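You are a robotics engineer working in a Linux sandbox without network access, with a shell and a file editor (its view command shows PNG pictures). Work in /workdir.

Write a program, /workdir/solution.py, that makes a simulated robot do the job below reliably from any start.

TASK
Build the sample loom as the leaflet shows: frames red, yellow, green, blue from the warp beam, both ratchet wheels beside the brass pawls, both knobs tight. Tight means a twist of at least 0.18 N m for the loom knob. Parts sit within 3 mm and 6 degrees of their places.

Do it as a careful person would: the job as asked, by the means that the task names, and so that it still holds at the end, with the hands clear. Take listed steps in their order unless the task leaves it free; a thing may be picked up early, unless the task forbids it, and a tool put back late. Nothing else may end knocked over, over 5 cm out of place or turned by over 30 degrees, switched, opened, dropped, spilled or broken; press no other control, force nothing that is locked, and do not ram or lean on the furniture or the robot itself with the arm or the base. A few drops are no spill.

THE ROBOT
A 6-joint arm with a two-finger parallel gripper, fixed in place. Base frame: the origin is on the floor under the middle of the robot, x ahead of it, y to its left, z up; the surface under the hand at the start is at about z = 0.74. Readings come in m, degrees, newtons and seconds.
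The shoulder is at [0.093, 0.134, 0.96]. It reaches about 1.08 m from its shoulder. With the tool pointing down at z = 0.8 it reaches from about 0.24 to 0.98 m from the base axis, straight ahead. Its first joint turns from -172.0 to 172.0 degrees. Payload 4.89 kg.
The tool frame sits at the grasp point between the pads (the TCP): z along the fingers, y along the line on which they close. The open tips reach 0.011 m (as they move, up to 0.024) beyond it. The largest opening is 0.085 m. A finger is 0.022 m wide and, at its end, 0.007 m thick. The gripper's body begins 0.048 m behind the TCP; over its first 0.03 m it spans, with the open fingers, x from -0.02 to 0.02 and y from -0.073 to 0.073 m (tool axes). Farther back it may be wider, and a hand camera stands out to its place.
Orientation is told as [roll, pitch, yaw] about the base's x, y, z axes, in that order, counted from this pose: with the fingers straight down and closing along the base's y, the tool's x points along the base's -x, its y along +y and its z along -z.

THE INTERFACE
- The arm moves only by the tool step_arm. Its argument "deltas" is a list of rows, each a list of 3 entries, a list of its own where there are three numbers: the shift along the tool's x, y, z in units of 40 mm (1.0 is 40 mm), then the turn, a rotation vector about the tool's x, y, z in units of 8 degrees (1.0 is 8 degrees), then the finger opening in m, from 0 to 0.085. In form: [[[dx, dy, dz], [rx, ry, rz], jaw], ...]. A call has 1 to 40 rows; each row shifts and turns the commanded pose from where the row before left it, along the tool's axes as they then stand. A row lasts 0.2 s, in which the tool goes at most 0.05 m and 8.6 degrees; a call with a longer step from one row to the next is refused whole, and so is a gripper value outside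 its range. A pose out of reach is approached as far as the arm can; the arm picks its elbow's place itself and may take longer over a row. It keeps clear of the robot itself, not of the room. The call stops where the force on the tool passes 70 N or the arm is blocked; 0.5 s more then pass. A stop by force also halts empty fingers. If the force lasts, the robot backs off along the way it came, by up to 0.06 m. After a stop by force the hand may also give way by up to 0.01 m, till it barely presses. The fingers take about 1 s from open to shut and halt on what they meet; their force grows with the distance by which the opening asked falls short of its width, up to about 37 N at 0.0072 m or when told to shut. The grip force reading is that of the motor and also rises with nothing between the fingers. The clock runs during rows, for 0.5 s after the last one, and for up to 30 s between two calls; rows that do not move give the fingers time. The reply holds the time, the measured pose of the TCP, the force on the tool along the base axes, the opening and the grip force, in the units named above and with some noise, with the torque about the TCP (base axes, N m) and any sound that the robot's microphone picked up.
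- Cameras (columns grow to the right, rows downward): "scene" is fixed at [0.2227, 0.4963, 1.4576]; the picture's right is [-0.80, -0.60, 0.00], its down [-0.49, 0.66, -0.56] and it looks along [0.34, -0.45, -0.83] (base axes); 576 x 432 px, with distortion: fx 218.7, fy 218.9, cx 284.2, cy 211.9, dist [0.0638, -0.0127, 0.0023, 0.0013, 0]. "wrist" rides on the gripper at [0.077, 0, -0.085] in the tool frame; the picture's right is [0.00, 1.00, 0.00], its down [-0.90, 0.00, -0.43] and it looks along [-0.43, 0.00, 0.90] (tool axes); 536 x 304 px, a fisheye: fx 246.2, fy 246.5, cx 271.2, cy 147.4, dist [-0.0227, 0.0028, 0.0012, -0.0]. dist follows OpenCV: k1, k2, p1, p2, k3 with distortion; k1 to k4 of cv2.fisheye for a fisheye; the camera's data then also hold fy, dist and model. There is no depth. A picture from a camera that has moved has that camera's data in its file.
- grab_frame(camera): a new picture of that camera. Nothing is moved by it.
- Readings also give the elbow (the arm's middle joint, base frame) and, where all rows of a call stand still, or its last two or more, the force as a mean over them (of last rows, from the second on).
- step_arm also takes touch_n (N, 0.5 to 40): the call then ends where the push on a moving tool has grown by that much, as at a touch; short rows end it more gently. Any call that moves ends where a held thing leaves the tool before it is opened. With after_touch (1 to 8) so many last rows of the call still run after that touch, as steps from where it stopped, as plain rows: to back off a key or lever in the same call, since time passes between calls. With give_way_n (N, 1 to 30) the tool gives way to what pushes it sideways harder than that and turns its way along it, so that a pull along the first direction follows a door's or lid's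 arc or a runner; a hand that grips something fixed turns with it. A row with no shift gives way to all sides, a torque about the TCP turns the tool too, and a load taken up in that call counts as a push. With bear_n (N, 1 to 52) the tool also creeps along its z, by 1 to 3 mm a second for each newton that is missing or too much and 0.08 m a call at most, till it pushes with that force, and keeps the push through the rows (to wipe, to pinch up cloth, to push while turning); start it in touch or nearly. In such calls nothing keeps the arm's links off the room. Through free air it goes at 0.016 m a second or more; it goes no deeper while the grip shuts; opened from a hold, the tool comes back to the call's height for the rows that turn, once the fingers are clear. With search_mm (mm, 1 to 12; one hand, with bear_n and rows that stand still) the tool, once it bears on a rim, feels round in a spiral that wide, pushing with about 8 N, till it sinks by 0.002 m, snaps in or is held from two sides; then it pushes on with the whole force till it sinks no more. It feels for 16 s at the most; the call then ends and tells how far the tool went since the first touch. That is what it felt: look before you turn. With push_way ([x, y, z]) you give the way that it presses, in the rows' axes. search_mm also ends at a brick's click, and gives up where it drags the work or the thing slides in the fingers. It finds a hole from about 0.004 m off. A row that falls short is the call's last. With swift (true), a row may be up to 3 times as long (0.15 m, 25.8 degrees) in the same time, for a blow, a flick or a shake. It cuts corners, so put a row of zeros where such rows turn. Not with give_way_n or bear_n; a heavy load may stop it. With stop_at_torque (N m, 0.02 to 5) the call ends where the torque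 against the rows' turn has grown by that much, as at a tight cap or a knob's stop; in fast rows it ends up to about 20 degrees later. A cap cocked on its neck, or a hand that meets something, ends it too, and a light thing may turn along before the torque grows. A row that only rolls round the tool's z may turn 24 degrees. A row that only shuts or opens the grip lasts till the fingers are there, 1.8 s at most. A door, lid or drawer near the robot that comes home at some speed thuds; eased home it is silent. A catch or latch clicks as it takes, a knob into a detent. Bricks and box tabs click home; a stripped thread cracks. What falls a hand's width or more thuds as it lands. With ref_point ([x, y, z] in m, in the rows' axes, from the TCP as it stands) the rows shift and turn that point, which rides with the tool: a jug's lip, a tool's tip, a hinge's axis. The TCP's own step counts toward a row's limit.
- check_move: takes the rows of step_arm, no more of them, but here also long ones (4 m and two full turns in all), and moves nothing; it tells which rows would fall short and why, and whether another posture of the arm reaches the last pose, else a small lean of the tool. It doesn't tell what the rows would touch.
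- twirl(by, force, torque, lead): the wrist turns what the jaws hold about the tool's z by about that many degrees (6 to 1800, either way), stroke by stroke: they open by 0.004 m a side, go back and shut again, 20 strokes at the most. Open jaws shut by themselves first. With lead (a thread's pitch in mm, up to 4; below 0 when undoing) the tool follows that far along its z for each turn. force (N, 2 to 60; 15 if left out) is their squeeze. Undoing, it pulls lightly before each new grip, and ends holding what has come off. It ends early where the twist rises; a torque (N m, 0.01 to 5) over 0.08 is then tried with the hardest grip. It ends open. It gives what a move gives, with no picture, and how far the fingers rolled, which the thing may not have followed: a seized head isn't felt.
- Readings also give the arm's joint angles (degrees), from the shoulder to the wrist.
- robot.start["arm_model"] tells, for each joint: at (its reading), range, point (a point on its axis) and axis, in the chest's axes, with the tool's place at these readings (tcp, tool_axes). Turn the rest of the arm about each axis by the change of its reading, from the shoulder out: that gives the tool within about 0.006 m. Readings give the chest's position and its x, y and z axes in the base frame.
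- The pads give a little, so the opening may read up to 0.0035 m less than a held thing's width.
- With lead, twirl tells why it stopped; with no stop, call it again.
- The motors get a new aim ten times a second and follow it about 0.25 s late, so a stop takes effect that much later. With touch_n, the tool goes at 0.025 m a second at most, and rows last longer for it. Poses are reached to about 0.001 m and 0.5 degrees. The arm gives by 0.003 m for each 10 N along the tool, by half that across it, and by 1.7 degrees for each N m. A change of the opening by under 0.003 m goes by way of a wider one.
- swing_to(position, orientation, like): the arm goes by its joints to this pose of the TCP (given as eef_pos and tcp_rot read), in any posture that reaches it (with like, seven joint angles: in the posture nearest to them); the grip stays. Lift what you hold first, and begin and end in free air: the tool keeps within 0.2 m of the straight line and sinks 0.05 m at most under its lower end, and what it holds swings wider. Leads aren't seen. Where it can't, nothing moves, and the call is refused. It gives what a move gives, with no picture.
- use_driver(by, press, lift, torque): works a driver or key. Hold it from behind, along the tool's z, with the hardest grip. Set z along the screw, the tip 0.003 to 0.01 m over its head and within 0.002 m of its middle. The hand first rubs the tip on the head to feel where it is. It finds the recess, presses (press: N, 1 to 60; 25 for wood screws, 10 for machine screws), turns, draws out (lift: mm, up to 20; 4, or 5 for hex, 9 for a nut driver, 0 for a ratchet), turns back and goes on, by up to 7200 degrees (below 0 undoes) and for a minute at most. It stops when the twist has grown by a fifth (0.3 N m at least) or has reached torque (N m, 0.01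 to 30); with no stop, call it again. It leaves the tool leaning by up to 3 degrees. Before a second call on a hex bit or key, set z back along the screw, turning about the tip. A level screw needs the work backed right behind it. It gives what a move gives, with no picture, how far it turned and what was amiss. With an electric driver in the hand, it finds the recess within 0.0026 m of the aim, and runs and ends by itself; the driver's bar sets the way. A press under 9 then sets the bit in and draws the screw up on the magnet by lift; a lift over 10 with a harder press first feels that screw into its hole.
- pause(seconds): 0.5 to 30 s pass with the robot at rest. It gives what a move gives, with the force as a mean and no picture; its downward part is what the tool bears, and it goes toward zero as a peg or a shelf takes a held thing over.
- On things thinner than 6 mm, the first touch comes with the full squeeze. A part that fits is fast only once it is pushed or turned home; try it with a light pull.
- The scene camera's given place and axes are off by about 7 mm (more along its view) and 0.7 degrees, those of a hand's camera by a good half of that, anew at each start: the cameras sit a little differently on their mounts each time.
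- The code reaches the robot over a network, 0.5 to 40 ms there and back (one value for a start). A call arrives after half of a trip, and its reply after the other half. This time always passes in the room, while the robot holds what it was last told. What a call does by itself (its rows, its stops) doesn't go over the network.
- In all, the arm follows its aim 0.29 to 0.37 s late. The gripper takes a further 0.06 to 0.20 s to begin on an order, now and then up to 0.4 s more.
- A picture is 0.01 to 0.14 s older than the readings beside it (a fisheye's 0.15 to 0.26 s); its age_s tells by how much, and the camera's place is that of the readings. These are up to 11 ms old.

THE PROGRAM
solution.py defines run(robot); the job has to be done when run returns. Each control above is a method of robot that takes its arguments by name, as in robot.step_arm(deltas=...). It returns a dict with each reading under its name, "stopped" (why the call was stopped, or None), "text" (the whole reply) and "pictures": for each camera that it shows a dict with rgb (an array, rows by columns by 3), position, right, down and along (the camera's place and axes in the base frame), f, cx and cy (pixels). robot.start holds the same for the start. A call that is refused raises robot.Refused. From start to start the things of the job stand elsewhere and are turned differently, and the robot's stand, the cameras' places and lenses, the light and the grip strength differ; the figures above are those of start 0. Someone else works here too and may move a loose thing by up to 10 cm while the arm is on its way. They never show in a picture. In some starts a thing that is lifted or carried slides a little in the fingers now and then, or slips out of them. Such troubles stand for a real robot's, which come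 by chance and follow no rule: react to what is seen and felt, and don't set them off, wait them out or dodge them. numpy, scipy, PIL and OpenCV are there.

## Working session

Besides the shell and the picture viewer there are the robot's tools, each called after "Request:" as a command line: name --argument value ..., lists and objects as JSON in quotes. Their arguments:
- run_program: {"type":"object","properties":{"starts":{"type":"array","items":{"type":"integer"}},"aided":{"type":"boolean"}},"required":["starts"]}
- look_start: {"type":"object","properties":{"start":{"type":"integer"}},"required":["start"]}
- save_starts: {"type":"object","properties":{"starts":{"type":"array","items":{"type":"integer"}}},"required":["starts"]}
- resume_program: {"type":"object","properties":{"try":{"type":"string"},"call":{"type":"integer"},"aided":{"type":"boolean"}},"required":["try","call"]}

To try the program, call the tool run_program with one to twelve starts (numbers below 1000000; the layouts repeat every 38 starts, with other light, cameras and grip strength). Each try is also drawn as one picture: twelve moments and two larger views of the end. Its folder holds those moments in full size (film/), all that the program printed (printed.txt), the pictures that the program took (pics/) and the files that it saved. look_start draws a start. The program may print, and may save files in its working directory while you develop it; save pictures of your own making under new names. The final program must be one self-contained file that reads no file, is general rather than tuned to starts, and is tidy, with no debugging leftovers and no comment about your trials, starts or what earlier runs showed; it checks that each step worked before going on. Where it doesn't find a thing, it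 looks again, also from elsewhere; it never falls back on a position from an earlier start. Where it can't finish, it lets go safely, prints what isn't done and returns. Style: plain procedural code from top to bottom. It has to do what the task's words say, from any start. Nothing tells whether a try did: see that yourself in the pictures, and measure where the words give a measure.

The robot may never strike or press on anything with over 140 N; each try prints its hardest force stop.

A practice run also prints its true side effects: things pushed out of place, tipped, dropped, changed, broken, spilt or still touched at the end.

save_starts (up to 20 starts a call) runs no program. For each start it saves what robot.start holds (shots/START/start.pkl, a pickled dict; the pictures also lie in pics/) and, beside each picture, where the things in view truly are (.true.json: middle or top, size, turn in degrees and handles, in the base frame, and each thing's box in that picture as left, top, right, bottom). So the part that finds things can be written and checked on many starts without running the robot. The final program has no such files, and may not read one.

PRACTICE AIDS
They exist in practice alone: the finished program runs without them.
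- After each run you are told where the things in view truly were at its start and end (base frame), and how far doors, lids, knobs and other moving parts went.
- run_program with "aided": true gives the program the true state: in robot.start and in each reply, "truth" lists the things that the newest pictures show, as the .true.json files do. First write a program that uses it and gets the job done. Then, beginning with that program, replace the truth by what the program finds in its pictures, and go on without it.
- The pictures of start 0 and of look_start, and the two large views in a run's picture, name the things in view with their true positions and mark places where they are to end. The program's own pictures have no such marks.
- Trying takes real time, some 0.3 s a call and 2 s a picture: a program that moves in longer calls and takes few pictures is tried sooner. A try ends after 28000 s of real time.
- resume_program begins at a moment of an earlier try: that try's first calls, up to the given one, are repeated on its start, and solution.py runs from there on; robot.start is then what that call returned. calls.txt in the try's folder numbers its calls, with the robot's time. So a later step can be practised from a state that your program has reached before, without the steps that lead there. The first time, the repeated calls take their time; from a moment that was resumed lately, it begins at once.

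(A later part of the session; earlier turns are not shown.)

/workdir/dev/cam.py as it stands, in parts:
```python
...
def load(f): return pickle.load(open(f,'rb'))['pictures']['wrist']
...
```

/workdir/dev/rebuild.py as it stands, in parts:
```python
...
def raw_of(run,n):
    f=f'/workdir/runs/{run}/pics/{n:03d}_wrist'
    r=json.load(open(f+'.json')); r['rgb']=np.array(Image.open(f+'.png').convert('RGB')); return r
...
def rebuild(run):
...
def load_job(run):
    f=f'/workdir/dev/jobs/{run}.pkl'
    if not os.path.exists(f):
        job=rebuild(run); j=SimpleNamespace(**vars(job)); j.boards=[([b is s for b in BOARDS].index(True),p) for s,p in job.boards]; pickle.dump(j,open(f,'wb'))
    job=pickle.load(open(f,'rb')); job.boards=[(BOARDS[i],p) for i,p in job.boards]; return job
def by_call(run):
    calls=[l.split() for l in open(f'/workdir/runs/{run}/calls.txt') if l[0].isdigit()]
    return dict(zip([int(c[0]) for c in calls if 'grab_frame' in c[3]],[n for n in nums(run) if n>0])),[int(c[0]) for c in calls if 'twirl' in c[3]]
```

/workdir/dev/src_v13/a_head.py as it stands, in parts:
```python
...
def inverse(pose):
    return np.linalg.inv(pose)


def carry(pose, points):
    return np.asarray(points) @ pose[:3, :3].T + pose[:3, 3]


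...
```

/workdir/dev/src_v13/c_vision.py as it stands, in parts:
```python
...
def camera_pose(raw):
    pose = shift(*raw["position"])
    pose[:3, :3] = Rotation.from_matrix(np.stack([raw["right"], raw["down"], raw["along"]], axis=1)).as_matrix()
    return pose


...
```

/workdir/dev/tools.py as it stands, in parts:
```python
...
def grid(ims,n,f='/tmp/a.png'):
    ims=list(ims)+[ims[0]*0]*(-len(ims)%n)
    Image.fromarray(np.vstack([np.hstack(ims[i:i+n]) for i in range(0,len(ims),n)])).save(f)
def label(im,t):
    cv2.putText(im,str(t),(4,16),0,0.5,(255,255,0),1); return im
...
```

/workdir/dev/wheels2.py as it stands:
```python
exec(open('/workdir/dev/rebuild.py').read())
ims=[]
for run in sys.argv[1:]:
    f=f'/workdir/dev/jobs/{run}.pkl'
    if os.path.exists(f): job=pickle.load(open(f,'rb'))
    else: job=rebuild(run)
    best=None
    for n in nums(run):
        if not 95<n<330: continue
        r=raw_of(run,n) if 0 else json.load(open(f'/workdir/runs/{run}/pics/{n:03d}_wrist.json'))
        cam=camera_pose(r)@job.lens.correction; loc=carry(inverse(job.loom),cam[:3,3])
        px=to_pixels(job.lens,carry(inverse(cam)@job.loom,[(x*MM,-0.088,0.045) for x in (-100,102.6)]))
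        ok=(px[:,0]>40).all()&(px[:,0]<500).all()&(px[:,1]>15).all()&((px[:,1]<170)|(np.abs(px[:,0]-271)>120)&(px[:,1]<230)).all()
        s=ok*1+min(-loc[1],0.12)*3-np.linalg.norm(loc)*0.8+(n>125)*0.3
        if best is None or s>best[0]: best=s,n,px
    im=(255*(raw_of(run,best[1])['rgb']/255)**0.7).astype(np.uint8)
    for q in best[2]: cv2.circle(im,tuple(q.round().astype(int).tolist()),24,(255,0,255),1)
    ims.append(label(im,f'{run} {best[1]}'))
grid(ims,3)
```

Request:
run_program --starts '[2004,2034,3040,3043,3046,3049,3052,3055,3058,3062,3066,3073]' --aided false

```text
start 2004: the program ran to its end; ended at 1031 s after 380 calls; force stops 0; side effects: none; picture: runs/034_start2004/film.png
truly, at the start (base frame, m): loom frame middle [0.497, -0.508, 0.808], turned 143.0 degrees; red heddle frame middle [0.751, -0.312, 0.793], turned -132.0 degrees; yellow heddle frame middle [0.839, -0.214, 0.793], turned -132.0 degrees; green heddle frame middle [0.721, -0.345, 0.793], turned -132.0 degrees; blue heddle frame middle [0.81, -0.247, 0.793], turned -132.0 degrees; reed middle [0.78, -0.28, 0.785], turned -132.0 degrees; warp beam middle [0.39, -0.655, 0.773], turned -133.0 degrees; take-up roller middle [0.054, -0.767, 0.755], turned -155.0 degrees; cross beam middle [0.691, -0.199, 0.758], turned -42.0 degrees; cross beam middle [0.647, -0.159, 0.758], turned -42.0 degrees; reed rail middle [0.304, -0.75, 0.757], turned -133.0 degrees; castle board middle [0.241, -0.866, 0.753], turned 114.0 degrees; loom knob middle [0.216, -0.519, 0.754], turned 41.0 degrees; loom knob middle [0.218, -0.636, 0.758], turned 95.0 degrees; beam board middle [0.292, -0.697, 0.76], turned -133.0 degrees
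truly, at the end (base frame, m): loom frame middle [0.497, -0.508, 0.808], turned 143.0 degrees; red heddle frame middle [0.532, -0.536, 0.812], turned 142.0 degrees; yellow heddle frame middle [0.516, -0.524, 0.812], turned 142.0 degrees; green heddle frame middle [0.499, -0.513, 0.812], turned 143.0 degrees; blue heddle frame middle [0.483, -0.501, 0.812], turned 142.0 degrees; reed middle [0.445, -0.471, 0.804], turned 143.0 degrees; warp beam middle [0.577, -0.568, 0.785], turned 143.0 degrees; take-up roller middle [0.414, -0.447, 0.785], turned 143.0 degrees; cross beam middle [0.606, -0.594, 0.831], turned -37.0 degrees; cross beam middle [0.385, -0.424, 0.831], turned -37.0 degrees; reed rail middle [0.446, -0.471, 0.846], turned -38.0 degrees; castle board middle [0.507, -0.519, 0.864], turned 143.0 degrees; loom knob middle [0.552, -0.46, 0.879], turned -143.0 degrees; loom knob middle [0.462, -0.577, 0.879], turned -21.0 degrees
The loom is built.

start 2034: the program ran to its end; ended at 934 s after 361 calls; force stops 0; side effects: none; picture: runs/034_start2034/film.png
truly, at the start (base frame, m): loom frame middle [0.598, -0.332, 0.808], turned -73.0 degrees; red heddle frame middle [0.835, -0.176, 0.793], turned -135.0 degrees; yellow heddle frame middle [0.928, -0.083, 0.793], turned -135.0 degrees; green heddle frame middle [0.804, -0.207, 0.793], turned -135.0 degrees; blue heddle frame middle [0.897, -0.114, 0.793], turned -135.0 degrees; reed middle [0.866, -0.145, 0.785], turned -135.0 degrees; warp beam middle [0.483, -0.52, 0.773], turned -134.0 degrees; take-up roller middle [0.248, -0.796, 0.755], turned -160.0 degrees; cross beam middle [0.779, -0.092, 0.758], turned 141.0 degrees; cross beam middle [0.709, -0.019, 0.758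], turned 107.0 degrees; reed rail middle [0.395, -0.613, 0.757], turned -134.0 degrees; castle board middle [0.348, -0.661, 0.755], turned -134.0 degrees; loom knob middle [0.302, -0.462, 0.758], turned -45.0 degrees; loom knob middle [0.184, -0.642, 0.749], turned 169.0 degrees
truly, at the end (base frame, m): loom frame middle [0.598, -0.332, 0.808], turned -73.0 degrees; red heddle frame middle [0.585, -0.288, 0.812], turned -73.0 degrees; yellow heddle frame middle [0.592, -0.307, 0.812], turned 107.0 degrees; green heddle frame middle [0.598, -0.326, 0.812], turned -73.0 degrees; blue heddle frame middle [0.603, -0.345, 0.812], turned -73.0 degrees; reed middle [0.618, -0.391, 0.804], turned -72.0 degrees; warp beam middle [0.567, -0.237, 0.785], turned -73.0 degrees; take-up roller middle [0.628, -0.43, 0.785], turned 107.0 degrees; cross beam middle [0.559, -0.198, 0.831], turned 107.0 degrees; cross beam middle [0.641, -0.464, 0.831], turned 107.0 degrees; reed rail middle [0.618, -0.391, 0.846], turned -73.0 degrees; castle board middle [0.595, -0.317, 0.864], turned -73.0 degrees; loom knob middle [0.525, -0.339, 0.879], turned -163.0 degrees; loom knob middle [0.666, -0.295, 0.879], turned -38.0 degrees
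The loom is built.

start 3040: the program ran to its end; ended at 971 s after 374 calls; force stops 0; side effects: none; picture: runs/034_start3040/film.png
truly, at the start (base frame, m): loom frame middle [0.486, -0.298, 0.808], turned -73.0 degrees; red heddle frame middle [0.726, -0.153, 0.793], turned -127.0 degrees; yellow heddle frame middle [0.806, -0.048, 0.793], turned -127.0 degrees; green heddle frame middle [0.699, -0.188, 0.793], turned -127.0 degrees; blue heddle frame middle [0.779, -0.083, 0.793], turned -127.0 degrees; reed middle [0.752, -0.118, 0.785], turned -127.0 degrees; warp beam middle [0.36, -0.486, 0.773], turned -134.0 degrees; take-up roller middle [0.168, -0.559, 0.763], turned 88.0 degrees; cross beam middle [0.657, -0.045, 0.758], turned -37.0 degrees; cross beam middle [0.609, -0.009, 0.758], turned -37.0 degrees; reed rail middle [0.262, -0.548, 0.757], turned 37.0 degrees; castle board middle [0.227, -0.685, 0.753], turned 41.0 degrees; loom knob middle [0.184, -0.326, 0.749], turned 16.0 degrees; loom knob middle [0.072, -0.455, 0.749], turned -55.0 degrees; beam board middle [0.261, -0.528, 0.76], turned -134.0 degrees
truly, at the end (base frame, m): loom frame middle [0.485, -0.298, 0.808], turned -73.0 degrees; red heddle frame middle [0.474, -0.254, 0.812], turned -73.0 degrees; yellow heddle frame middle [0.479, -0.274, 0.812], turned -73.0 degrees; green heddle frame middle [0.487, -0.292, 0.812], turned -73.0 degrees; blue heddle frame middle [0.492, -0.311, 0.812], turned -73.0 degrees; reed middle [0.504, -0.357, 0.804], turned -73.0 degrees; warp beam middle [0.455, -0.202, 0.785], turned -73.0 degrees; take-up roller middle [0.515, -0.397, 0.785], turned 107.0 degrees; cross beam middle [0.447, -0.164, 0.831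], turned -73.0 degrees; cross beam middle [0.528, -0.431, 0.831], turned -73.0 degrees; reed rail middle [0.506, -0.357, 0.846], turned 107.0 degrees; castle board middle [0.483, -0.284, 0.864], turned 107.0 degrees; loom knob middle [0.412, -0.304, 0.879], turned 176.0 degrees; loom knob middle [0.554, -0.261, 0.879], turned 100.0 degrees
The loom is built.

start 3043: the program ran to its end; ended at 987 s after 402 calls; force stops 0; side effects: none; picture: runs/034_start3043/film.png
truly, at the start (base frame, m): loom frame middle [0.548, -0.308, 0.808], turned -34.0 degrees; red heddle frame middle [0.8, -0.141, 0.793], turned -135.0 degrees; yellow heddle frame middle [0.893, -0.047, 0.793], turned -135.0 degrees; green heddle frame middle [0.769, -0.172, 0.793], turned -135.0 degrees; blue heddle frame middle [0.862, -0.078, 0.793], turned -135.0 degrees; reed middle [0.831, -0.11, 0.785], turned -135.0 degrees; warp beam middle [0.449, -0.475, 0.773], turned -138.0 degrees; take-up roller middle [0.202, -0.62, 0.758], turned 172.0 degrees; cross beam middle [0.746, -0.025, 0.758], turned -45.0 degrees; cross beam middle [0.66, 0.072, 0.749], turned -39.0 degrees; reed rail middle [0.355, -0.562, 0.757], turned -138.0 degrees; castle board middle [0.305, -0.607, 0.755], turned -138.0 degrees; loom knob middle [0.267, -0.4, 0.758], turned 121.0 degrees; loom knob middle [0.117, -0.535, 0.749], turned 55.0 degrees; beam board middle [0.347, -0.508, 0.76], turned -138.0 degrees
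truly, at the end (base frame, m): loom frame middle [0.547, -0.307, 0.808], turned -34.0 degrees; red heddle frame middle [0.511, -0.28, 0.812], turned 146.0 degrees; yellow heddle frame middle [0.527, -0.292, 0.812], turned 146.0 degrees; green heddle frame middle [0.544, -0.303, 0.812], turned 146.0 degrees; reed middle [0.601, -0.341, 0.804], turned 146.0 degrees; warp beam middle [0.465, -0.251, 0.785], turned -34.0 degrees; take-up roller middle [0.632, -0.366, 0.785], turned -34.0 degrees; cross beam middle [0.433, -0.227, 0.831], turned -34.0 degrees; cross beam middle [0.664, -0.384, 0.831], turned -34.0 degrees; reed rail middle [0.6, -0.341, 0.846], turned -34.0 degrees; castle board middle [0.537, -0.298, 0.864], turned -34.0 degrees; loom knob middle [0.494, -0.358, 0.879], turned -71.0 degrees; loom knob middle [0.578, -0.236, 0.879], turned 171.0 degrees; beam board middle [0.347, -0.508, 0.76], turned -138.0 degrees
castle board: it is no longer where it was
The loom is built.

start 3046: the program ran to its end; ended at 948 s after 385 calls; force stops 0; side effects: none; picture: runs/034_start3046/film.png
truly, at the start (base frame, m): loom frame middle [0.458, -0.317, 0.808], turned -155.0 degrees; red heddle frame middle [0.729, -0.212, 0.793], turned -135.0 degrees; yellow heddle frame middle [0.822, -0.118, 0.793], turned -135.0 degrees; green heddle frame middle [0.698, -0.243, 0.793], turned -135.0 degrees; blue heddle frame middle [0.791, -0.149, 0.793], turned -135.0 degrees; reed middle [0.76, -0.18, 0.785], turned -135.0 degrees; warp beam middle [0.35, -0.533, 0.773], turned -134.0 degrees; take-up roller middle [0.183, -0.706, 0.766], turned -159.0 degrees; cross beam middle [0.675, -0.096, 0.758], turned -45.0 degrees; cross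 beam middle [0.633, -0.053, 0.758], turned -45.0 degrees; reed rail middle [0.262, -0.626, 0.757], turned -134.0 degrees; castle board middle [0.152, -0.725, 0.746], turned 48.0 degrees; loom knob middle [0.222, -0.454, 0.758], turned -23.0 degrees; loom knob middle [0.084, -0.538, 0.758], turned 32.0 degrees; shaft board middle [0.711, -0.131, 0.756], turned -135.0 degrees
truly, at the end (base frame, m): loom frame middle [0.458, -0.317, 0.808], turned -155.0 degrees; red heddle frame middle [0.499, -0.299, 0.812], turned -155.0 degrees; green heddle frame middle [0.463, -0.317, 0.812], turned -155.0 degrees; blue heddle frame middle [0.446, -0.325, 0.812], turned -154.0 degrees; reed middle [0.402, -0.345, 0.804], turned -155.0 degrees; warp beam middle [0.548, -0.274, 0.785], turned -154.0 degrees; take-up roller middle [0.366, -0.362, 0.785], turned -155.0 degrees; cross beam middle [0.585, -0.259, 0.831], turned 25.0 degrees; cross beam middle [0.333, -0.378, 0.831], turned -155.0 degrees; reed rail middle [0.402, -0.346, 0.846], turned -154.0 degrees; castle board middle [0.473, -0.312, 0.864], turned 26.0 degrees; loom knob middle [0.44, -0.245, 0.879], turned 133.0 degrees; loom knob middle [0.504, -0.379, 0.879], turned -133.0 degrees
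The loom is built.

start 3049: the program ran to its end; ended at 1179 s after 503 calls; force stops 0; side effects: none; picture: runs/034_start3049/film.png
truly, at the start (base frame, m): loom frame middle [0.504, -0.361, 0.808], turned 117.0 degrees; red heddle frame middle [0.747, -0.174, 0.793], turned -130.0 degrees; yellow heddle frame middle [0.832, -0.074, 0.793], turned -130.0 degrees; green heddle frame middle [0.718, -0.208, 0.793], turned -130.0 degrees; blue heddle frame middle [0.804, -0.107, 0.793], turned -130.0 degrees; reed middle [0.775, -0.141, 0.785], turned -130.0 degrees; warp beam middle [0.393, -0.509, 0.773], turned -135.0 degrees; take-up roller middle [0.297, -0.574, 0.763], turned 71.0 degrees; cross beam middle [0.684, -0.063, 0.758], turned -40.0 degrees; cross beam middle [0.624, -0.049, 0.758], turned -52.0 degrees; reed rail middle [0.098, -0.67, 0.748], turned -130.0 degrees; castle board middle [0.228, -0.661, 0.755], turned 48.0 degrees; loom knob middle [0.219, -0.427, 0.758], turned 109.0 degrees; loom knob middle [0.119, -0.534, 0.758], turned 135.0 degrees; shaft board middle [0.722, -0.095, 0.756], turned -130.0 degrees
truly, at the end (base frame, m): loom frame middle [0.504, -0.361, 0.808], turned 117.0 degrees; red heddle frame middle [0.524, -0.402, 0.812], turned 117.0 degrees; yellow heddle frame middle [0.513, -0.385, 0.812], turned -63.0 degrees; green heddle frame middle [0.505, -0.367, 0.812], turned 117.0 degrees; blue heddle frame middle [0.495, -0.349, 0.812], turned 117.0 degrees; reed middle [0.475, -0.306, 0.804], turned 117.0 degrees; warp beam middle [0.549, -0.451, 0.785], turned 117.0 degrees; take-up roller middle [0.457, -0.27, 0.785], turned 117.0 degrees; cross beam middle [0.565, -0.487, 0.831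], turned -63.0 degrees; cross beam middle [0.438, -0.238, 0.831], turned -63.0 degrees; reed rail middle [0.473, -0.307, 0.846], turned -63.0 degrees; castle board middle [0.509, -0.376, 0.864], turned 117.0 degrees; loom knob middle [0.443, -0.409, 0.879], turned -158.0 degrees; loom knob middle [0.575, -0.342, 0.879], turned -36.0 degrees; beam board middle [0.293, -0.548, 0.76], turned -135.0 degrees
yellow heddle frame: it does not go in as it is held
The loom is built.

start 3052: the program ran to its end; ended at 1013 s after 389 calls; force stops 0; side effects: none; picture: runs/034_start3052/film.png
truly, at the start (base frame, m): loom frame middle [0.515, -0.454, 0.808], turned 145.0 degrees; red heddle frame middle [0.754, -0.231, 0.793], turned -135.0 degrees; yellow heddle frame middle [0.847, -0.137, 0.793], turned -135.0 degrees; green heddle frame middle [0.723, -0.262, 0.793], turned -135.0 degrees; blue heddle frame middle [0.816, -0.168, 0.793], turned -135.0 degrees; reed middle [0.785, -0.2, 0.785], turned -135.0 degrees; warp beam middle [0.391, -0.566, 0.773], turned -135.0 degrees; take-up roller middle [0.3, -0.761, 0.775], turned 29.0 degrees; cross beam middle [0.699, -0.115, 0.758], turned -45.0 degrees; cross beam middle [0.656, -0.073, 0.758], turned -45.0 degrees; reed rail middle [0.302, -0.657, 0.757], turned -135.0 degrees; castle board middle [0.254, -0.704, 0.755], turned -135.0 degrees; loom knob middle [0.252, -0.527, 0.758], turned -173.0 degrees; loom knob middle [0.161, -0.51, 0.753], turned -78.0 degrees; beam board middle [0.292, -0.604, 0.76], turned -135.0 degrees; loom leaflet middle [0.744, -0.627, 0.873], turned -133.0 degrees
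truly, at the end (base frame, m): loom frame middle [0.515, -0.454, 0.808], turned 145.0 degrees; yellow heddle frame middle [0.534, -0.47, 0.812], turned 145.0 degrees; green heddle frame middle [0.517, -0.459, 0.812], turned 145.0 degrees; blue heddle frame middle [0.501, -0.447, 0.812], turned 146.0 degrees; reed middle [0.461, -0.42, 0.804], turned 146.0 degrees; warp beam middle [0.597, -0.51, 0.785], turned 146.0 degrees; take-up roller middle [0.431, -0.396, 0.785], turned 145.0 degrees; cross beam middle [0.629, -0.535, 0.831], turned -35.0 degrees; cross beam middle [0.399, -0.376, 0.831], turned -35.0 degrees; reed rail middle [0.463, -0.42, 0.846], turned -35.0 degrees; castle board middle [0.527, -0.464, 0.864], turned -34.0 degrees; loom knob middle [0.484, -0.525, 0.879], turned 65.0 degrees; loom knob middle [0.568, -0.403, 0.879], turned -85.0 degrees; beam board middle [0.292, -0.604, 0.76], turned -135.0 degrees
front cross beam: it is no longer where it was
The loom is built.

start 3055: the program ran to its end; ended at 1145 s after 427 calls; force stops 0; side effects: none; picture: runs/034_start3055/film.png
truly, at the start (base frame, m): loom frame middle [0.462, -0.402, 0.808], turned 60.0 degrees; red heddle frame middle [0.701, -0.257, 0.793], turned -136.0 degrees; yellow heddle frame middle [0.795, -0.165, 0.793], turned -136.0 degrees; green heddle frame middle [0.669, -0.288, 0.793], turned -136.0 degrees; blue heddle frame middle [0.764, -0.196, 0.793], turned -136.0 degrees; reed middle [0.732, -0.227, 0.785], turned -136.0 degrees; warp beam middle [0.336, -0.589, 0.773], turned -137.0 degrees; take-up roller middle [0.476, -0.851, 0.755], turned 127.0 degrees; cross beam middle [0.649, -0.141, 0.758], turned -46.0 degrees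; cross beam middle [0.586, -0.076, 0.758], turned -76.0 degrees; reed rail middle [0.244, -0.679, 0.757], turned -137.0 degrees; castle board middle [0.155, -0.81, 0.752], turned 139.0 degrees; loom knob middle [0.199, -0.469, 0.758], turned -102.0 degrees; loom knob middle [0.046, -0.679, 0.749], turned -25.0 degrees; beam board middle [0.235, -0.625, 0.76], turned -137.0 degrees
truly, at the end (base frame, m): loom frame middle [0.462, -0.401, 0.808], turned 60.0 degrees; red heddle frame middle [0.438, -0.44, 0.812], turned -120.0 degrees; yellow heddle frame middle [0.447, -0.422, 0.812], turned -120.0 degrees; blue heddle frame middle [0.468, -0.387, 0.812], turned -120.0 degrees; reed middle [0.492, -0.346, 0.804], turned -121.0 degrees; warp beam middle [0.412, -0.488, 0.785], turned 60.0 degrees; take-up roller middle [0.514, -0.312, 0.785], turned 60.0 degrees; cross beam middle [0.39, -0.52, 0.831], turned -120.0 degrees; cross beam middle [0.531, -0.279, 0.831], turned -120.0 degrees; reed rail middle [0.493, -0.346, 0.846], turned -120.0 degrees; castle board middle [0.454, -0.413, 0.864], turned -121.0 degrees; loom knob middle [0.517, -0.451, 0.879], turned 43.0 degrees; loom knob middle [0.389, -0.376, 0.879], turned 143.0 degrees
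second knob: it slipped out of the fingers
The loom is built.

start 3058: the program ran to its end; ended at 911 s after 360 calls; force stops 0; side effects: none; picture: runs/034_start3058/film.png
truly, at the start (base frame, m): loom frame middle [0.512, -0.445, 0.808], turned -125.0 degrees; red heddle frame middle [0.73, -0.291, 0.793], turned -137.0 degrees; yellow heddle frame middle [0.827, -0.202, 0.793], turned -137.0 degrees; green heddle frame middle [0.697, -0.321, 0.793], turned -137.0 degrees; blue heddle frame middle [0.795, -0.232, 0.793], turned -137.0 degrees; reed middle [0.762, -0.261, 0.785], turned -137.0 degrees; warp beam middle [0.358, -0.615, 0.773], turned -135.0 degrees; take-up roller middle [0.042, -0.865, 0.754], turned -174.0 degrees; cross beam middle [0.681, -0.173, 0.758], turned -47.0 degrees; cross beam middle [0.605, -0.132, 0.758], turned 167.0 degrees; reed rail middle [0.269, -0.707, 0.757], turned -135.0 degrees; castle board middle [0.194, -0.856, 0.746], turned -159.0 degrees; loom knob middle [0.215, -0.567, 0.758], turned -19.0 degrees; loom knob middle [0.098, -0.722, 0.749], turned 80.0 degrees; shaft board middle [0.715, -0.21, 0.756], turned -137.0 degrees
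truly, at the end (base frame, m): loom frame middle [0.512, -0.445, 0.808], turned -125.0 degrees; red heddle frame middle [0.539, -0.409, 0.812], turned -125.0 degrees; yellow heddle frame middle [0.528, -0.425, 0.812], turned -124.0 degrees; green heddle frame middle [0.516, -0.441, 0.812], turned -125.0 degrees; blue heddle frame middle [0.505, -0.457, 0.812], turned -125.0 degrees; reed middle [0.479, -0.497, 0.804], turned -125.0 degrees; warp beam middle [0.569, -0.362, 0.785], turned -125.0 degrees; take-up roller middle [0.455, -0.529, 0.785], turned 55.0 degrees; cross beam middle [0.593, -0.33, 0.831], turned -124.0 degrees; cross beam middle [0.435, -0.56, 0.831], turned 55.0 degrees; reed rail middle [0.478, -0.498, 0.846], turned -124.0 degrees; castle board middle [0.523, -0.433, 0.864], turned -125.0 degrees; loom knob middle [0.461, -0.391, 0.879], turned 131.0 degrees; loom knob middle [0.583, -0.475, 0.879], turned -126.0 degrees
The loom is built.

start 3062: the program ran to its end; ended at 1518 s after 615 calls; force stops 0; side effects: none; picture: runs/034_start3062/film.png
truly, at the start (base frame, m): loom frame middle [0.569, -0.432, 0.808], turned -35.0 degrees; red heddle frame middle [0.793, -0.292, 0.793], turned -136.0 degrees; yellow heddle frame middle [0.887, -0.2, 0.793], turned -136.0 degrees; green heddle frame middle [0.761, -0.323, 0.793], turned -136.0 degrees; blue heddle frame middle [0.856, -0.231, 0.793], turned -136.0 degrees; reed middle [0.824, -0.261, 0.785], turned -136.0 degrees; warp beam middle [0.438, -0.589, 0.773], turned -117.0 degrees; take-up roller middle [0.346, -0.895, 0.766], turned -92.0 degrees; cross beam middle [0.74, -0.175, 0.758], turned -46.0 degrees; cross beam middle [0.698, -0.132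, 0.758], turned -46.0 degrees; reed rail middle [0.382, -0.704, 0.757], turned -117.0 degrees; castle board middle [0.353, -0.904, 0.746], turned -93.0 degrees; loom knob middle [0.26, -0.533, 0.758], turned -152.0 degrees; loom knob middle [0.182, -0.726, 0.752], turned 12.0 degrees; beam board middle [0.355, -0.657, 0.76], turned -117.0 degrees
truly, at the end (base frame, m): loom frame middle [0.569, -0.433, 0.808], turned -35.0 degrees; red heddle frame middle [0.534, -0.406, 0.812], turned 145.0 degrees; yellow heddle frame middle [0.55, -0.416, 0.812], turned 145.0 degrees; green heddle frame middle [0.566, -0.428, 0.812], turned 145.0 degrees; reed middle [0.623, -0.467, 0.804], turned 145.0 degrees; warp beam middle [0.487, -0.376, 0.785], turned -35.0 degrees; cross beam middle [0.456, -0.351, 0.831], turned -35.0 degrees; cross beam middle [0.685, -0.512, 0.831], turned -35.0 degrees; reed rail middle [0.622, -0.468, 0.846], turned -35.0 degrees; castle board middle [0.558, -0.423, 0.864], turned -35.0 degrees; loom knob middle [0.601, -0.362, 0.879], turned 75.0 degrees; loom knob middle [0.515, -0.483, 0.879], turned 137.0 degrees
take-up roller: it is not to be found
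second knob: it slipped out of the fingers
The loom is built.

start 3066: the program ran to its end; ended at 1091 s after 433 calls; force stops 0; side effects: none; picture: runs/034_start3066/film.png
truly, at the start (base frame, m): loom frame middle [0.625, -0.333, 0.808], turned 108.0 degrees; red heddle frame middle [0.844, -0.182, 0.793], turned -138.0 degrees; yellow heddle frame middle [0.942, -0.094, 0.793], turned -138.0 degrees; green heddle frame middle [0.811, -0.212, 0.793], turned -138.0 degrees; blue heddle frame middle [0.909, -0.123, 0.793], turned -138.0 degrees; reed middle [0.877, -0.153, 0.785], turned -138.0 degrees; warp beam middle [0.487, -0.494, 0.773], turned -127.0 degrees; take-up roller middle [0.35, -0.67, 0.763], turned -132.0 degrees; cross beam middle [0.796, -0.064, 0.758], turned -48.0 degrees; cross beam middle [0.725, 0.01, 0.758], turned -75.0 degrees; reed rail middle [0.465, -0.621, 0.757], turned 49.0 degrees; castle board middle [0.183, -0.694, 0.746], turned -158.0 degrees; loom knob middle [0.324, -0.473, 0.758], turned 129.0 degrees; loom knob middle [0.319, -0.558, 0.758], turned 37.0 degrees
truly, at the end (base frame, m): loom frame middle [0.625, -0.333, 0.808], turned 108.0 degrees; red heddle frame middle [0.637, -0.376, 0.812], turned -72.0 degrees; green heddle frame middle [0.625, -0.338, 0.812], turned -72.0 degrees; blue heddle frame middle [0.618, -0.32, 0.812], turned 108.0 degrees; reed middle [0.604, -0.274, 0.804], turned -72.0 degrees; warp beam middle [0.657, -0.429, 0.785], turned 108.0 degrees; take-up roller middle [0.593, -0.235, 0.785], turned 108.0 degrees; cross beam middle [0.666, -0.466, 0.831], turned -72.0 degrees; cross beam middle [0.58, -0.2, 0.831], turned -72.0 degrees; reed rail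 middle [0.605, -0.274, 0.846], turned 108.0 degrees; castle board middle [0.628, -0.348, 0.864], turned -72.0 degrees; loom knob middle [0.698, -0.325, 0.879], turned -18.0 degrees; loom knob middle [0.557, -0.371, 0.879], turned 159.0 degrees
front cross beam: it slipped out of the fingers
front cross beam: the arm does not get there
The loom is built.

start 3073: the program ran to its end; ended at 1058 s after 406 calls; force stops 0; side effects: none; picture: runs/034_start3073/film.png
truly, at the start (base frame, m): loom frame middle [0.52, -0.357, 0.808], turned 132.0 degrees; red heddle frame middle [0.694, -0.247, 0.793], turned -135.0 degrees; yellow heddle frame middle [0.787, -0.153, 0.793], turned -135.0 degrees; green heddle frame middle [0.663, -0.278, 0.793], turned -135.0 degrees; blue heddle frame middle [0.756, -0.185, 0.793], turned -135.0 degrees; reed middle [0.725, -0.216, 0.785], turned -135.0 degrees; warp beam middle [0.346, -0.602, 0.773], turned -142.0 degrees; take-up roller middle [0.115, -0.781, 0.754], turned -137.0 degrees; cross beam middle [0.64, -0.131, 0.758], turned -45.0 degrees; cross beam middle [0.563, -0.062, 0.757], turned -30.0 degrees; reed rail middle [0.333, -0.759, 0.756], turned -112.0 degrees; castle board middle [0.193, -0.724, 0.755], turned -142.0 degrees; loom knob middle [0.239, -0.5, 0.758], turned -158.0 degrees; loom knob middle [0.158, -0.526, 0.758], turned 173.0 degrees; beam board middle [0.242, -0.629, 0.76], turned -142.0 degrees; loom leaflet middle [0.669, -0.636, 0.873], turned -130.0 degrees
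truly, at the end (base frame, m): loom frame middle [0.519, -0.357, 0.808], turned 131.0 degrees; green heddle frame middle [0.52, -0.362, 0.812], turned 131.0 degrees; blue heddle frame middle [0.507, -0.347, 0.812], turned 131.0 degrees; reed middle [0.475, -0.311, 0.804], turned 131.0 degrees; warp beam middle [0.585, -0.432, 0.785], turned 131.0 degrees; take-up roller middle [0.451, -0.28, 0.785], turned 131.0 degrees; cross beam middle [0.609, -0.463, 0.831], turned -49.0 degrees; cross beam middle [0.425, -0.253, 0.831], turned -49.0 degrees; reed rail middle [0.475, -0.311, 0.846], turned -49.0 degrees; castle board middle [0.527, -0.37, 0.864], turned -49.0 degrees; loom knob middle [0.583, -0.321, 0.879], turned -66.0 degrees; loom knob middle [0.471, -0.418, 0.879], turned 98.0 degrees; shaft board middle [0.675, -0.166, 0.756], turned -135.0 degrees
second knob: it is no longer where it was
The loom is built.
```

```bash
cd /workdir; export OMP_NUM_THREADS=1
ls -d runs/034_start* | xargs -n1 basename | xargs -P2 -I{} python3 -c "exec(open('/workdir/dev/rebuild.py').read()); load_job('{}')"
python3 dev/wheels2.py $(ls -d runs/034_start* | xargs -n1 basename); cp /tmp/a.png /tmp/wheels.png
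cat > dev/frames_ok.py <<'E'
exec(open('/workdir/dev/rebuild.py').read())
ims=[]
for d in sorted(glob.glob('runs/034_start*')):
    run=d.split('/')[-1]; job=load_job(run); C,tw=by_call(run)
    ns=[n for c,n in C.items() if c<tw[0]]; best=None
    for n in ns:
        r=json.load(open(f'{d}/pics/{n:03d}_wrist.json')); t=carry(inverse(job.loom),(camera_pose(r)@inverse(job.lens.mount))[:3,3])
        if abs(t[0]-0.063)<0.012 and abs(t[1])<0.09 and 0.165<t[2]<0.23: best=n
    r=raw_of(run,best); cam=camera_pose(r)@job.lens.correction; im=(255*(r['rgb']/255)**0.75).astype(np.uint8)
    ims.append(label(im,f'{run} {best}')); print(run,len(tw),'twirls')
grid(ims,3,'/tmp/frames.png')
E
python3 dev/frames_ok.py
```

```text
034_start2004 8 twirls
034_start2034 8 twirls
034_start3040 8 twirls
034_start3043 8 twirls
034_start3046 8 twirls
034_start3049 8 twirls
034_start3052 8 twirls
034_start3055 8 twirls
034_start3058 8 twirls
034_start3062 8 twirls
034_start3066 8 twirls
034_start3073 8 twirls
```

View /tmp/wheels.png

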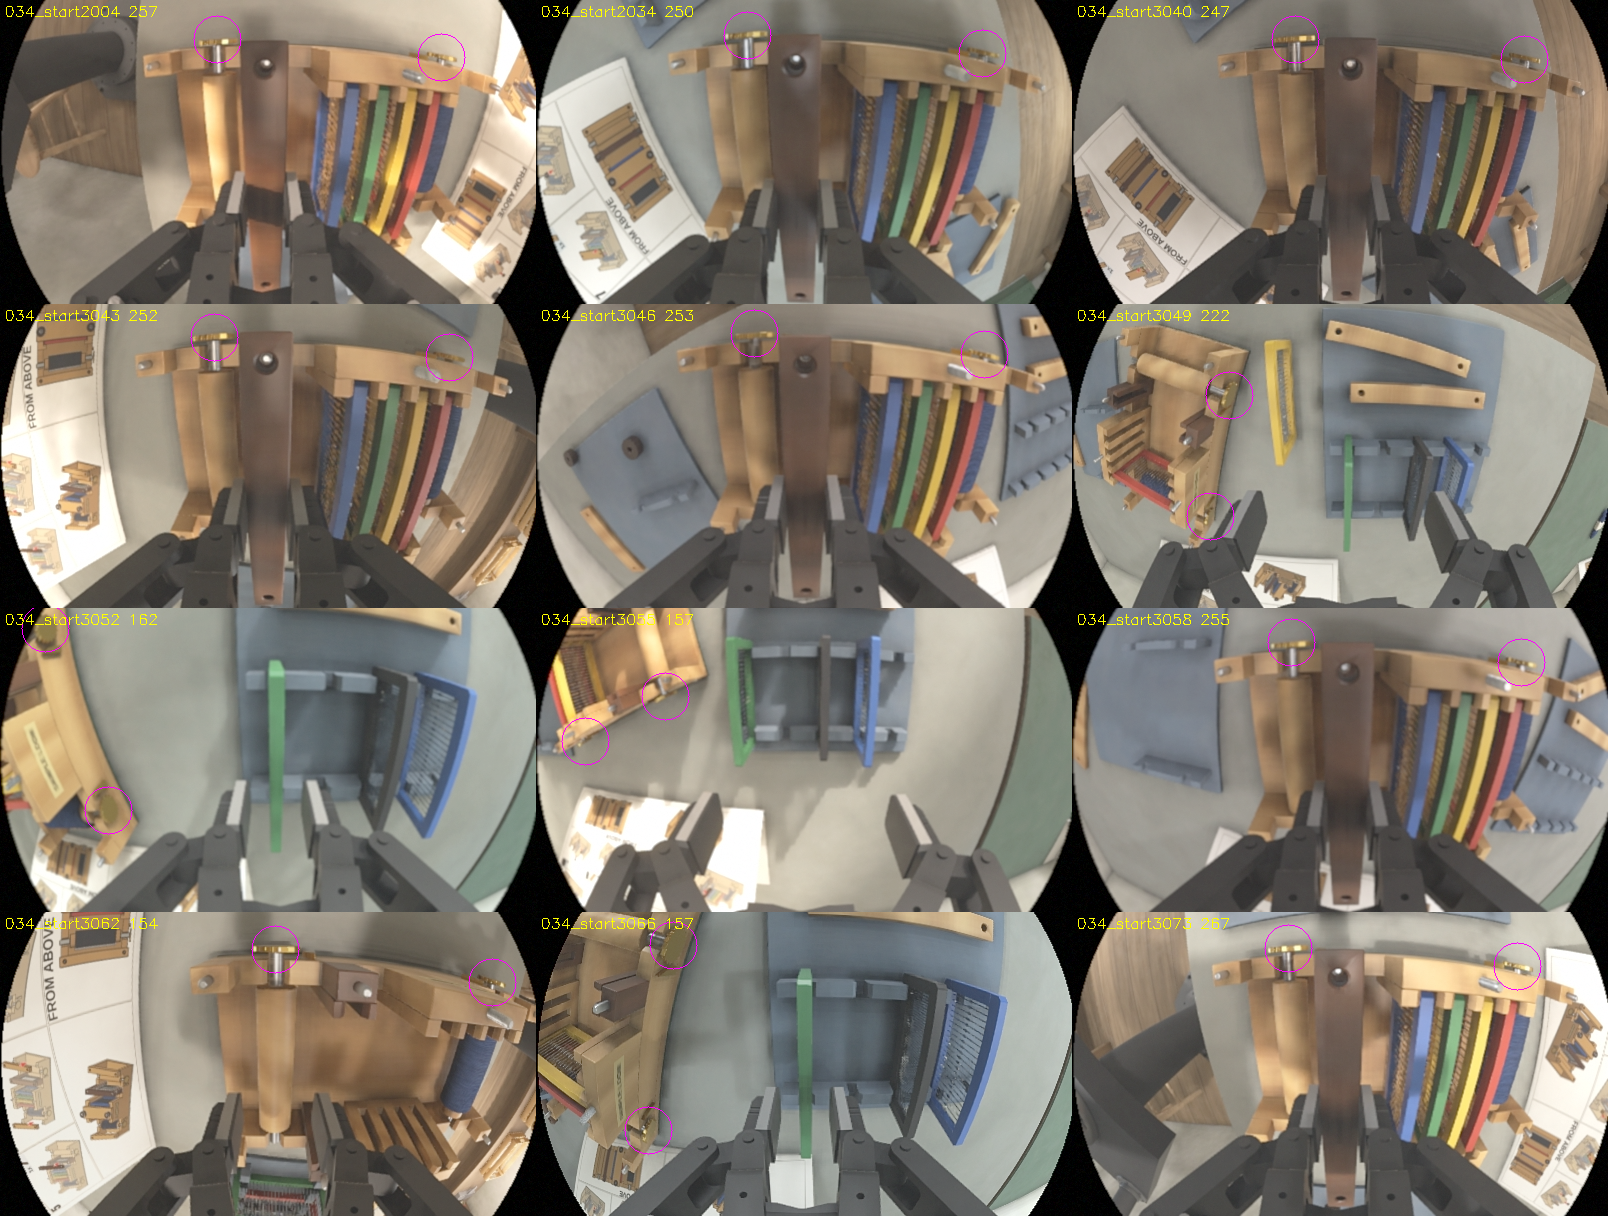

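View /tmp/frames.png

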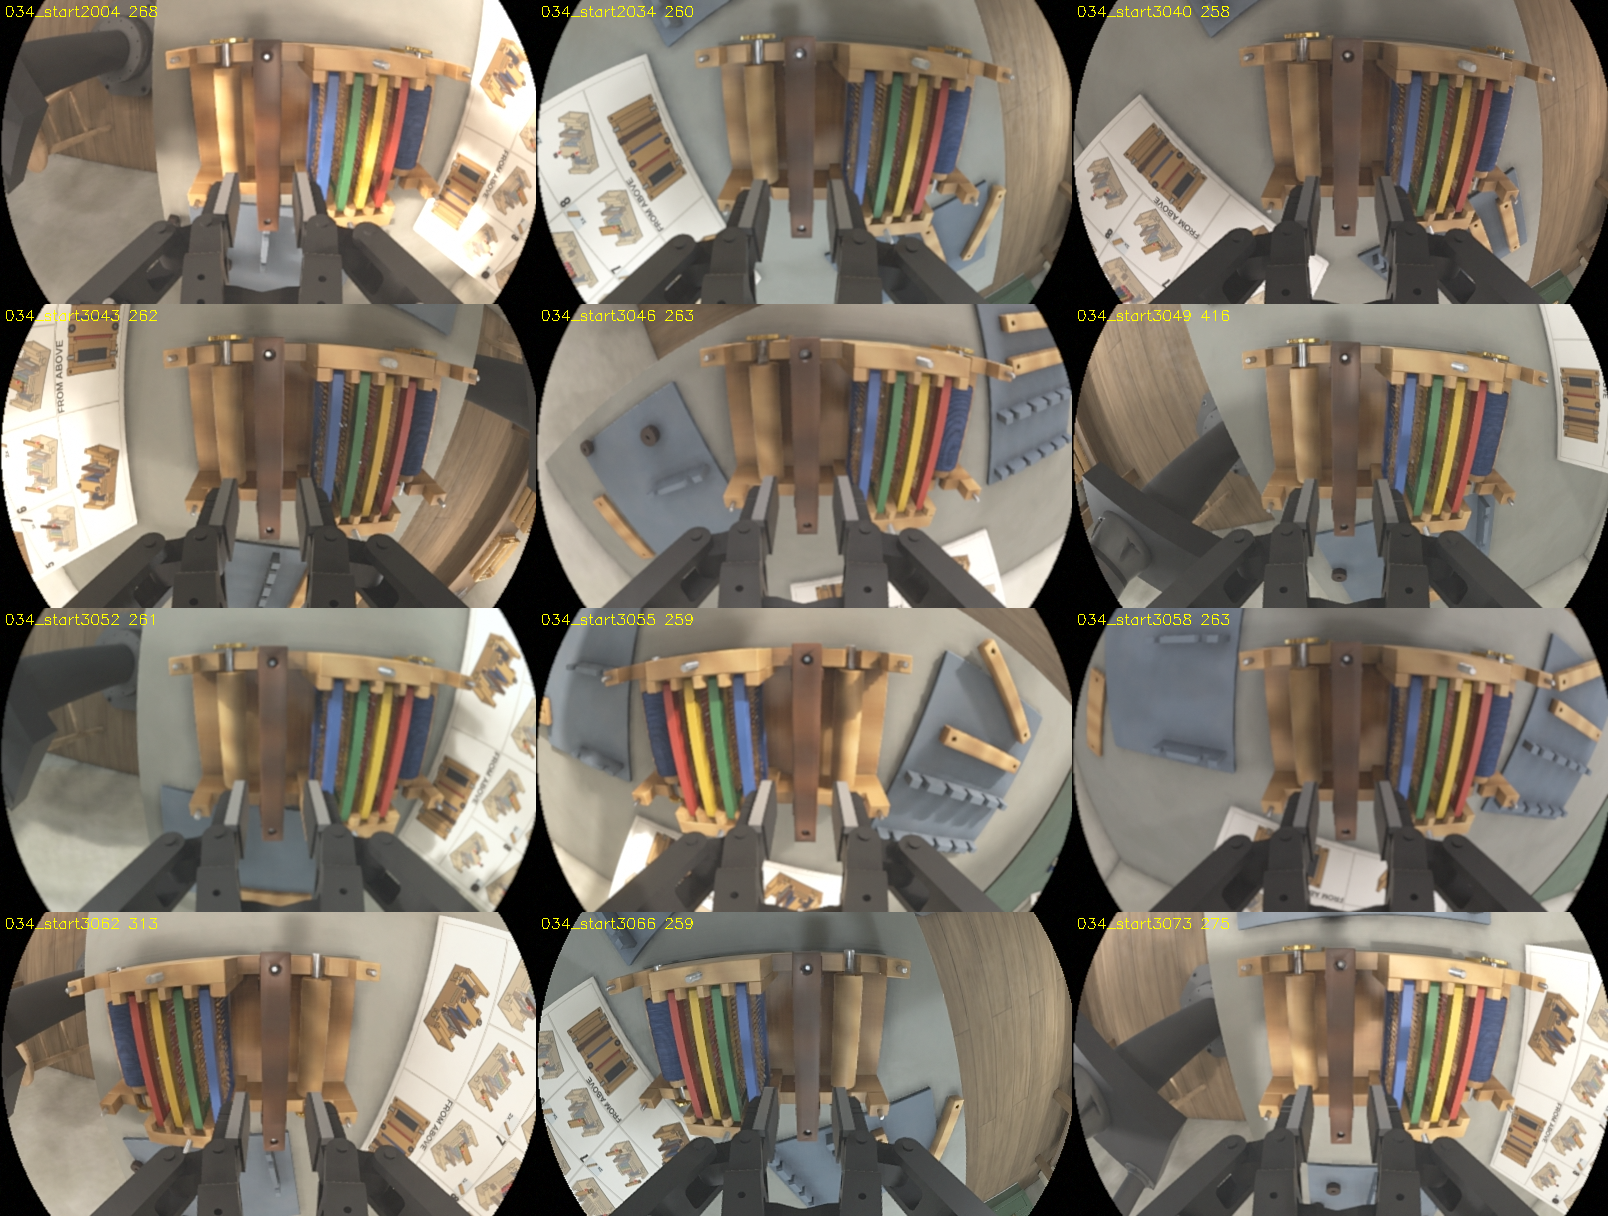

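View /workdir/runs/034_start3066/film.png

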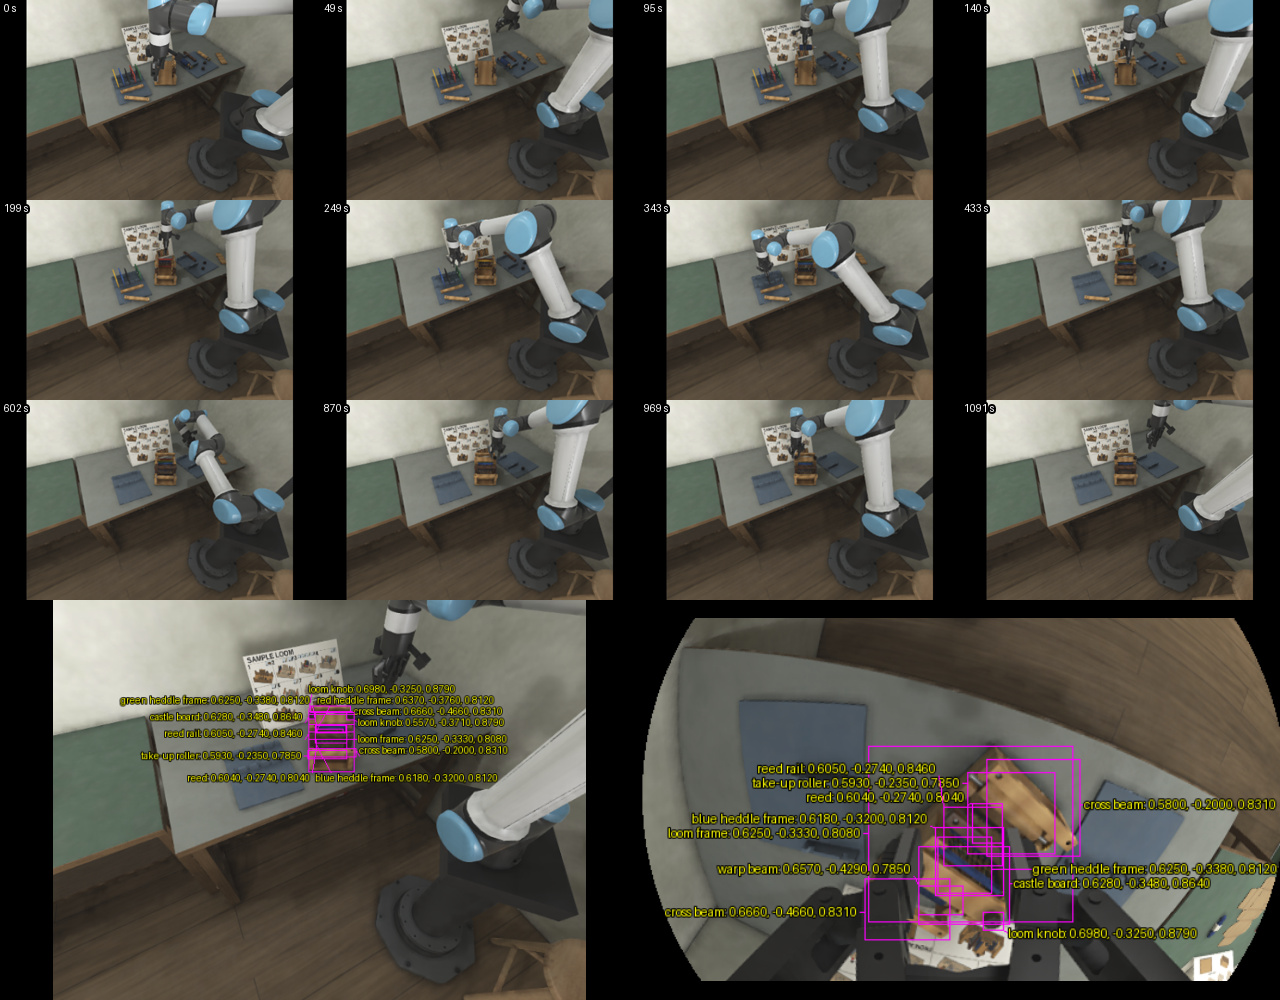

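```bash
cd /workdir; cmp solution.py dev/final_v13.py && echo "same as the tested build"; grep -c -i -E "open\(|truth|pickle|debug" solution.py; grep -n "^import\|^from" solution.py
```

```text
same as the tested build
0
6:from itertools import product
7:from types import SimpleNamespace
9:import cv2
10:import numpy as np
11:from scipy import ndimage
12:from scipy.spatial.transform import Rotation
```

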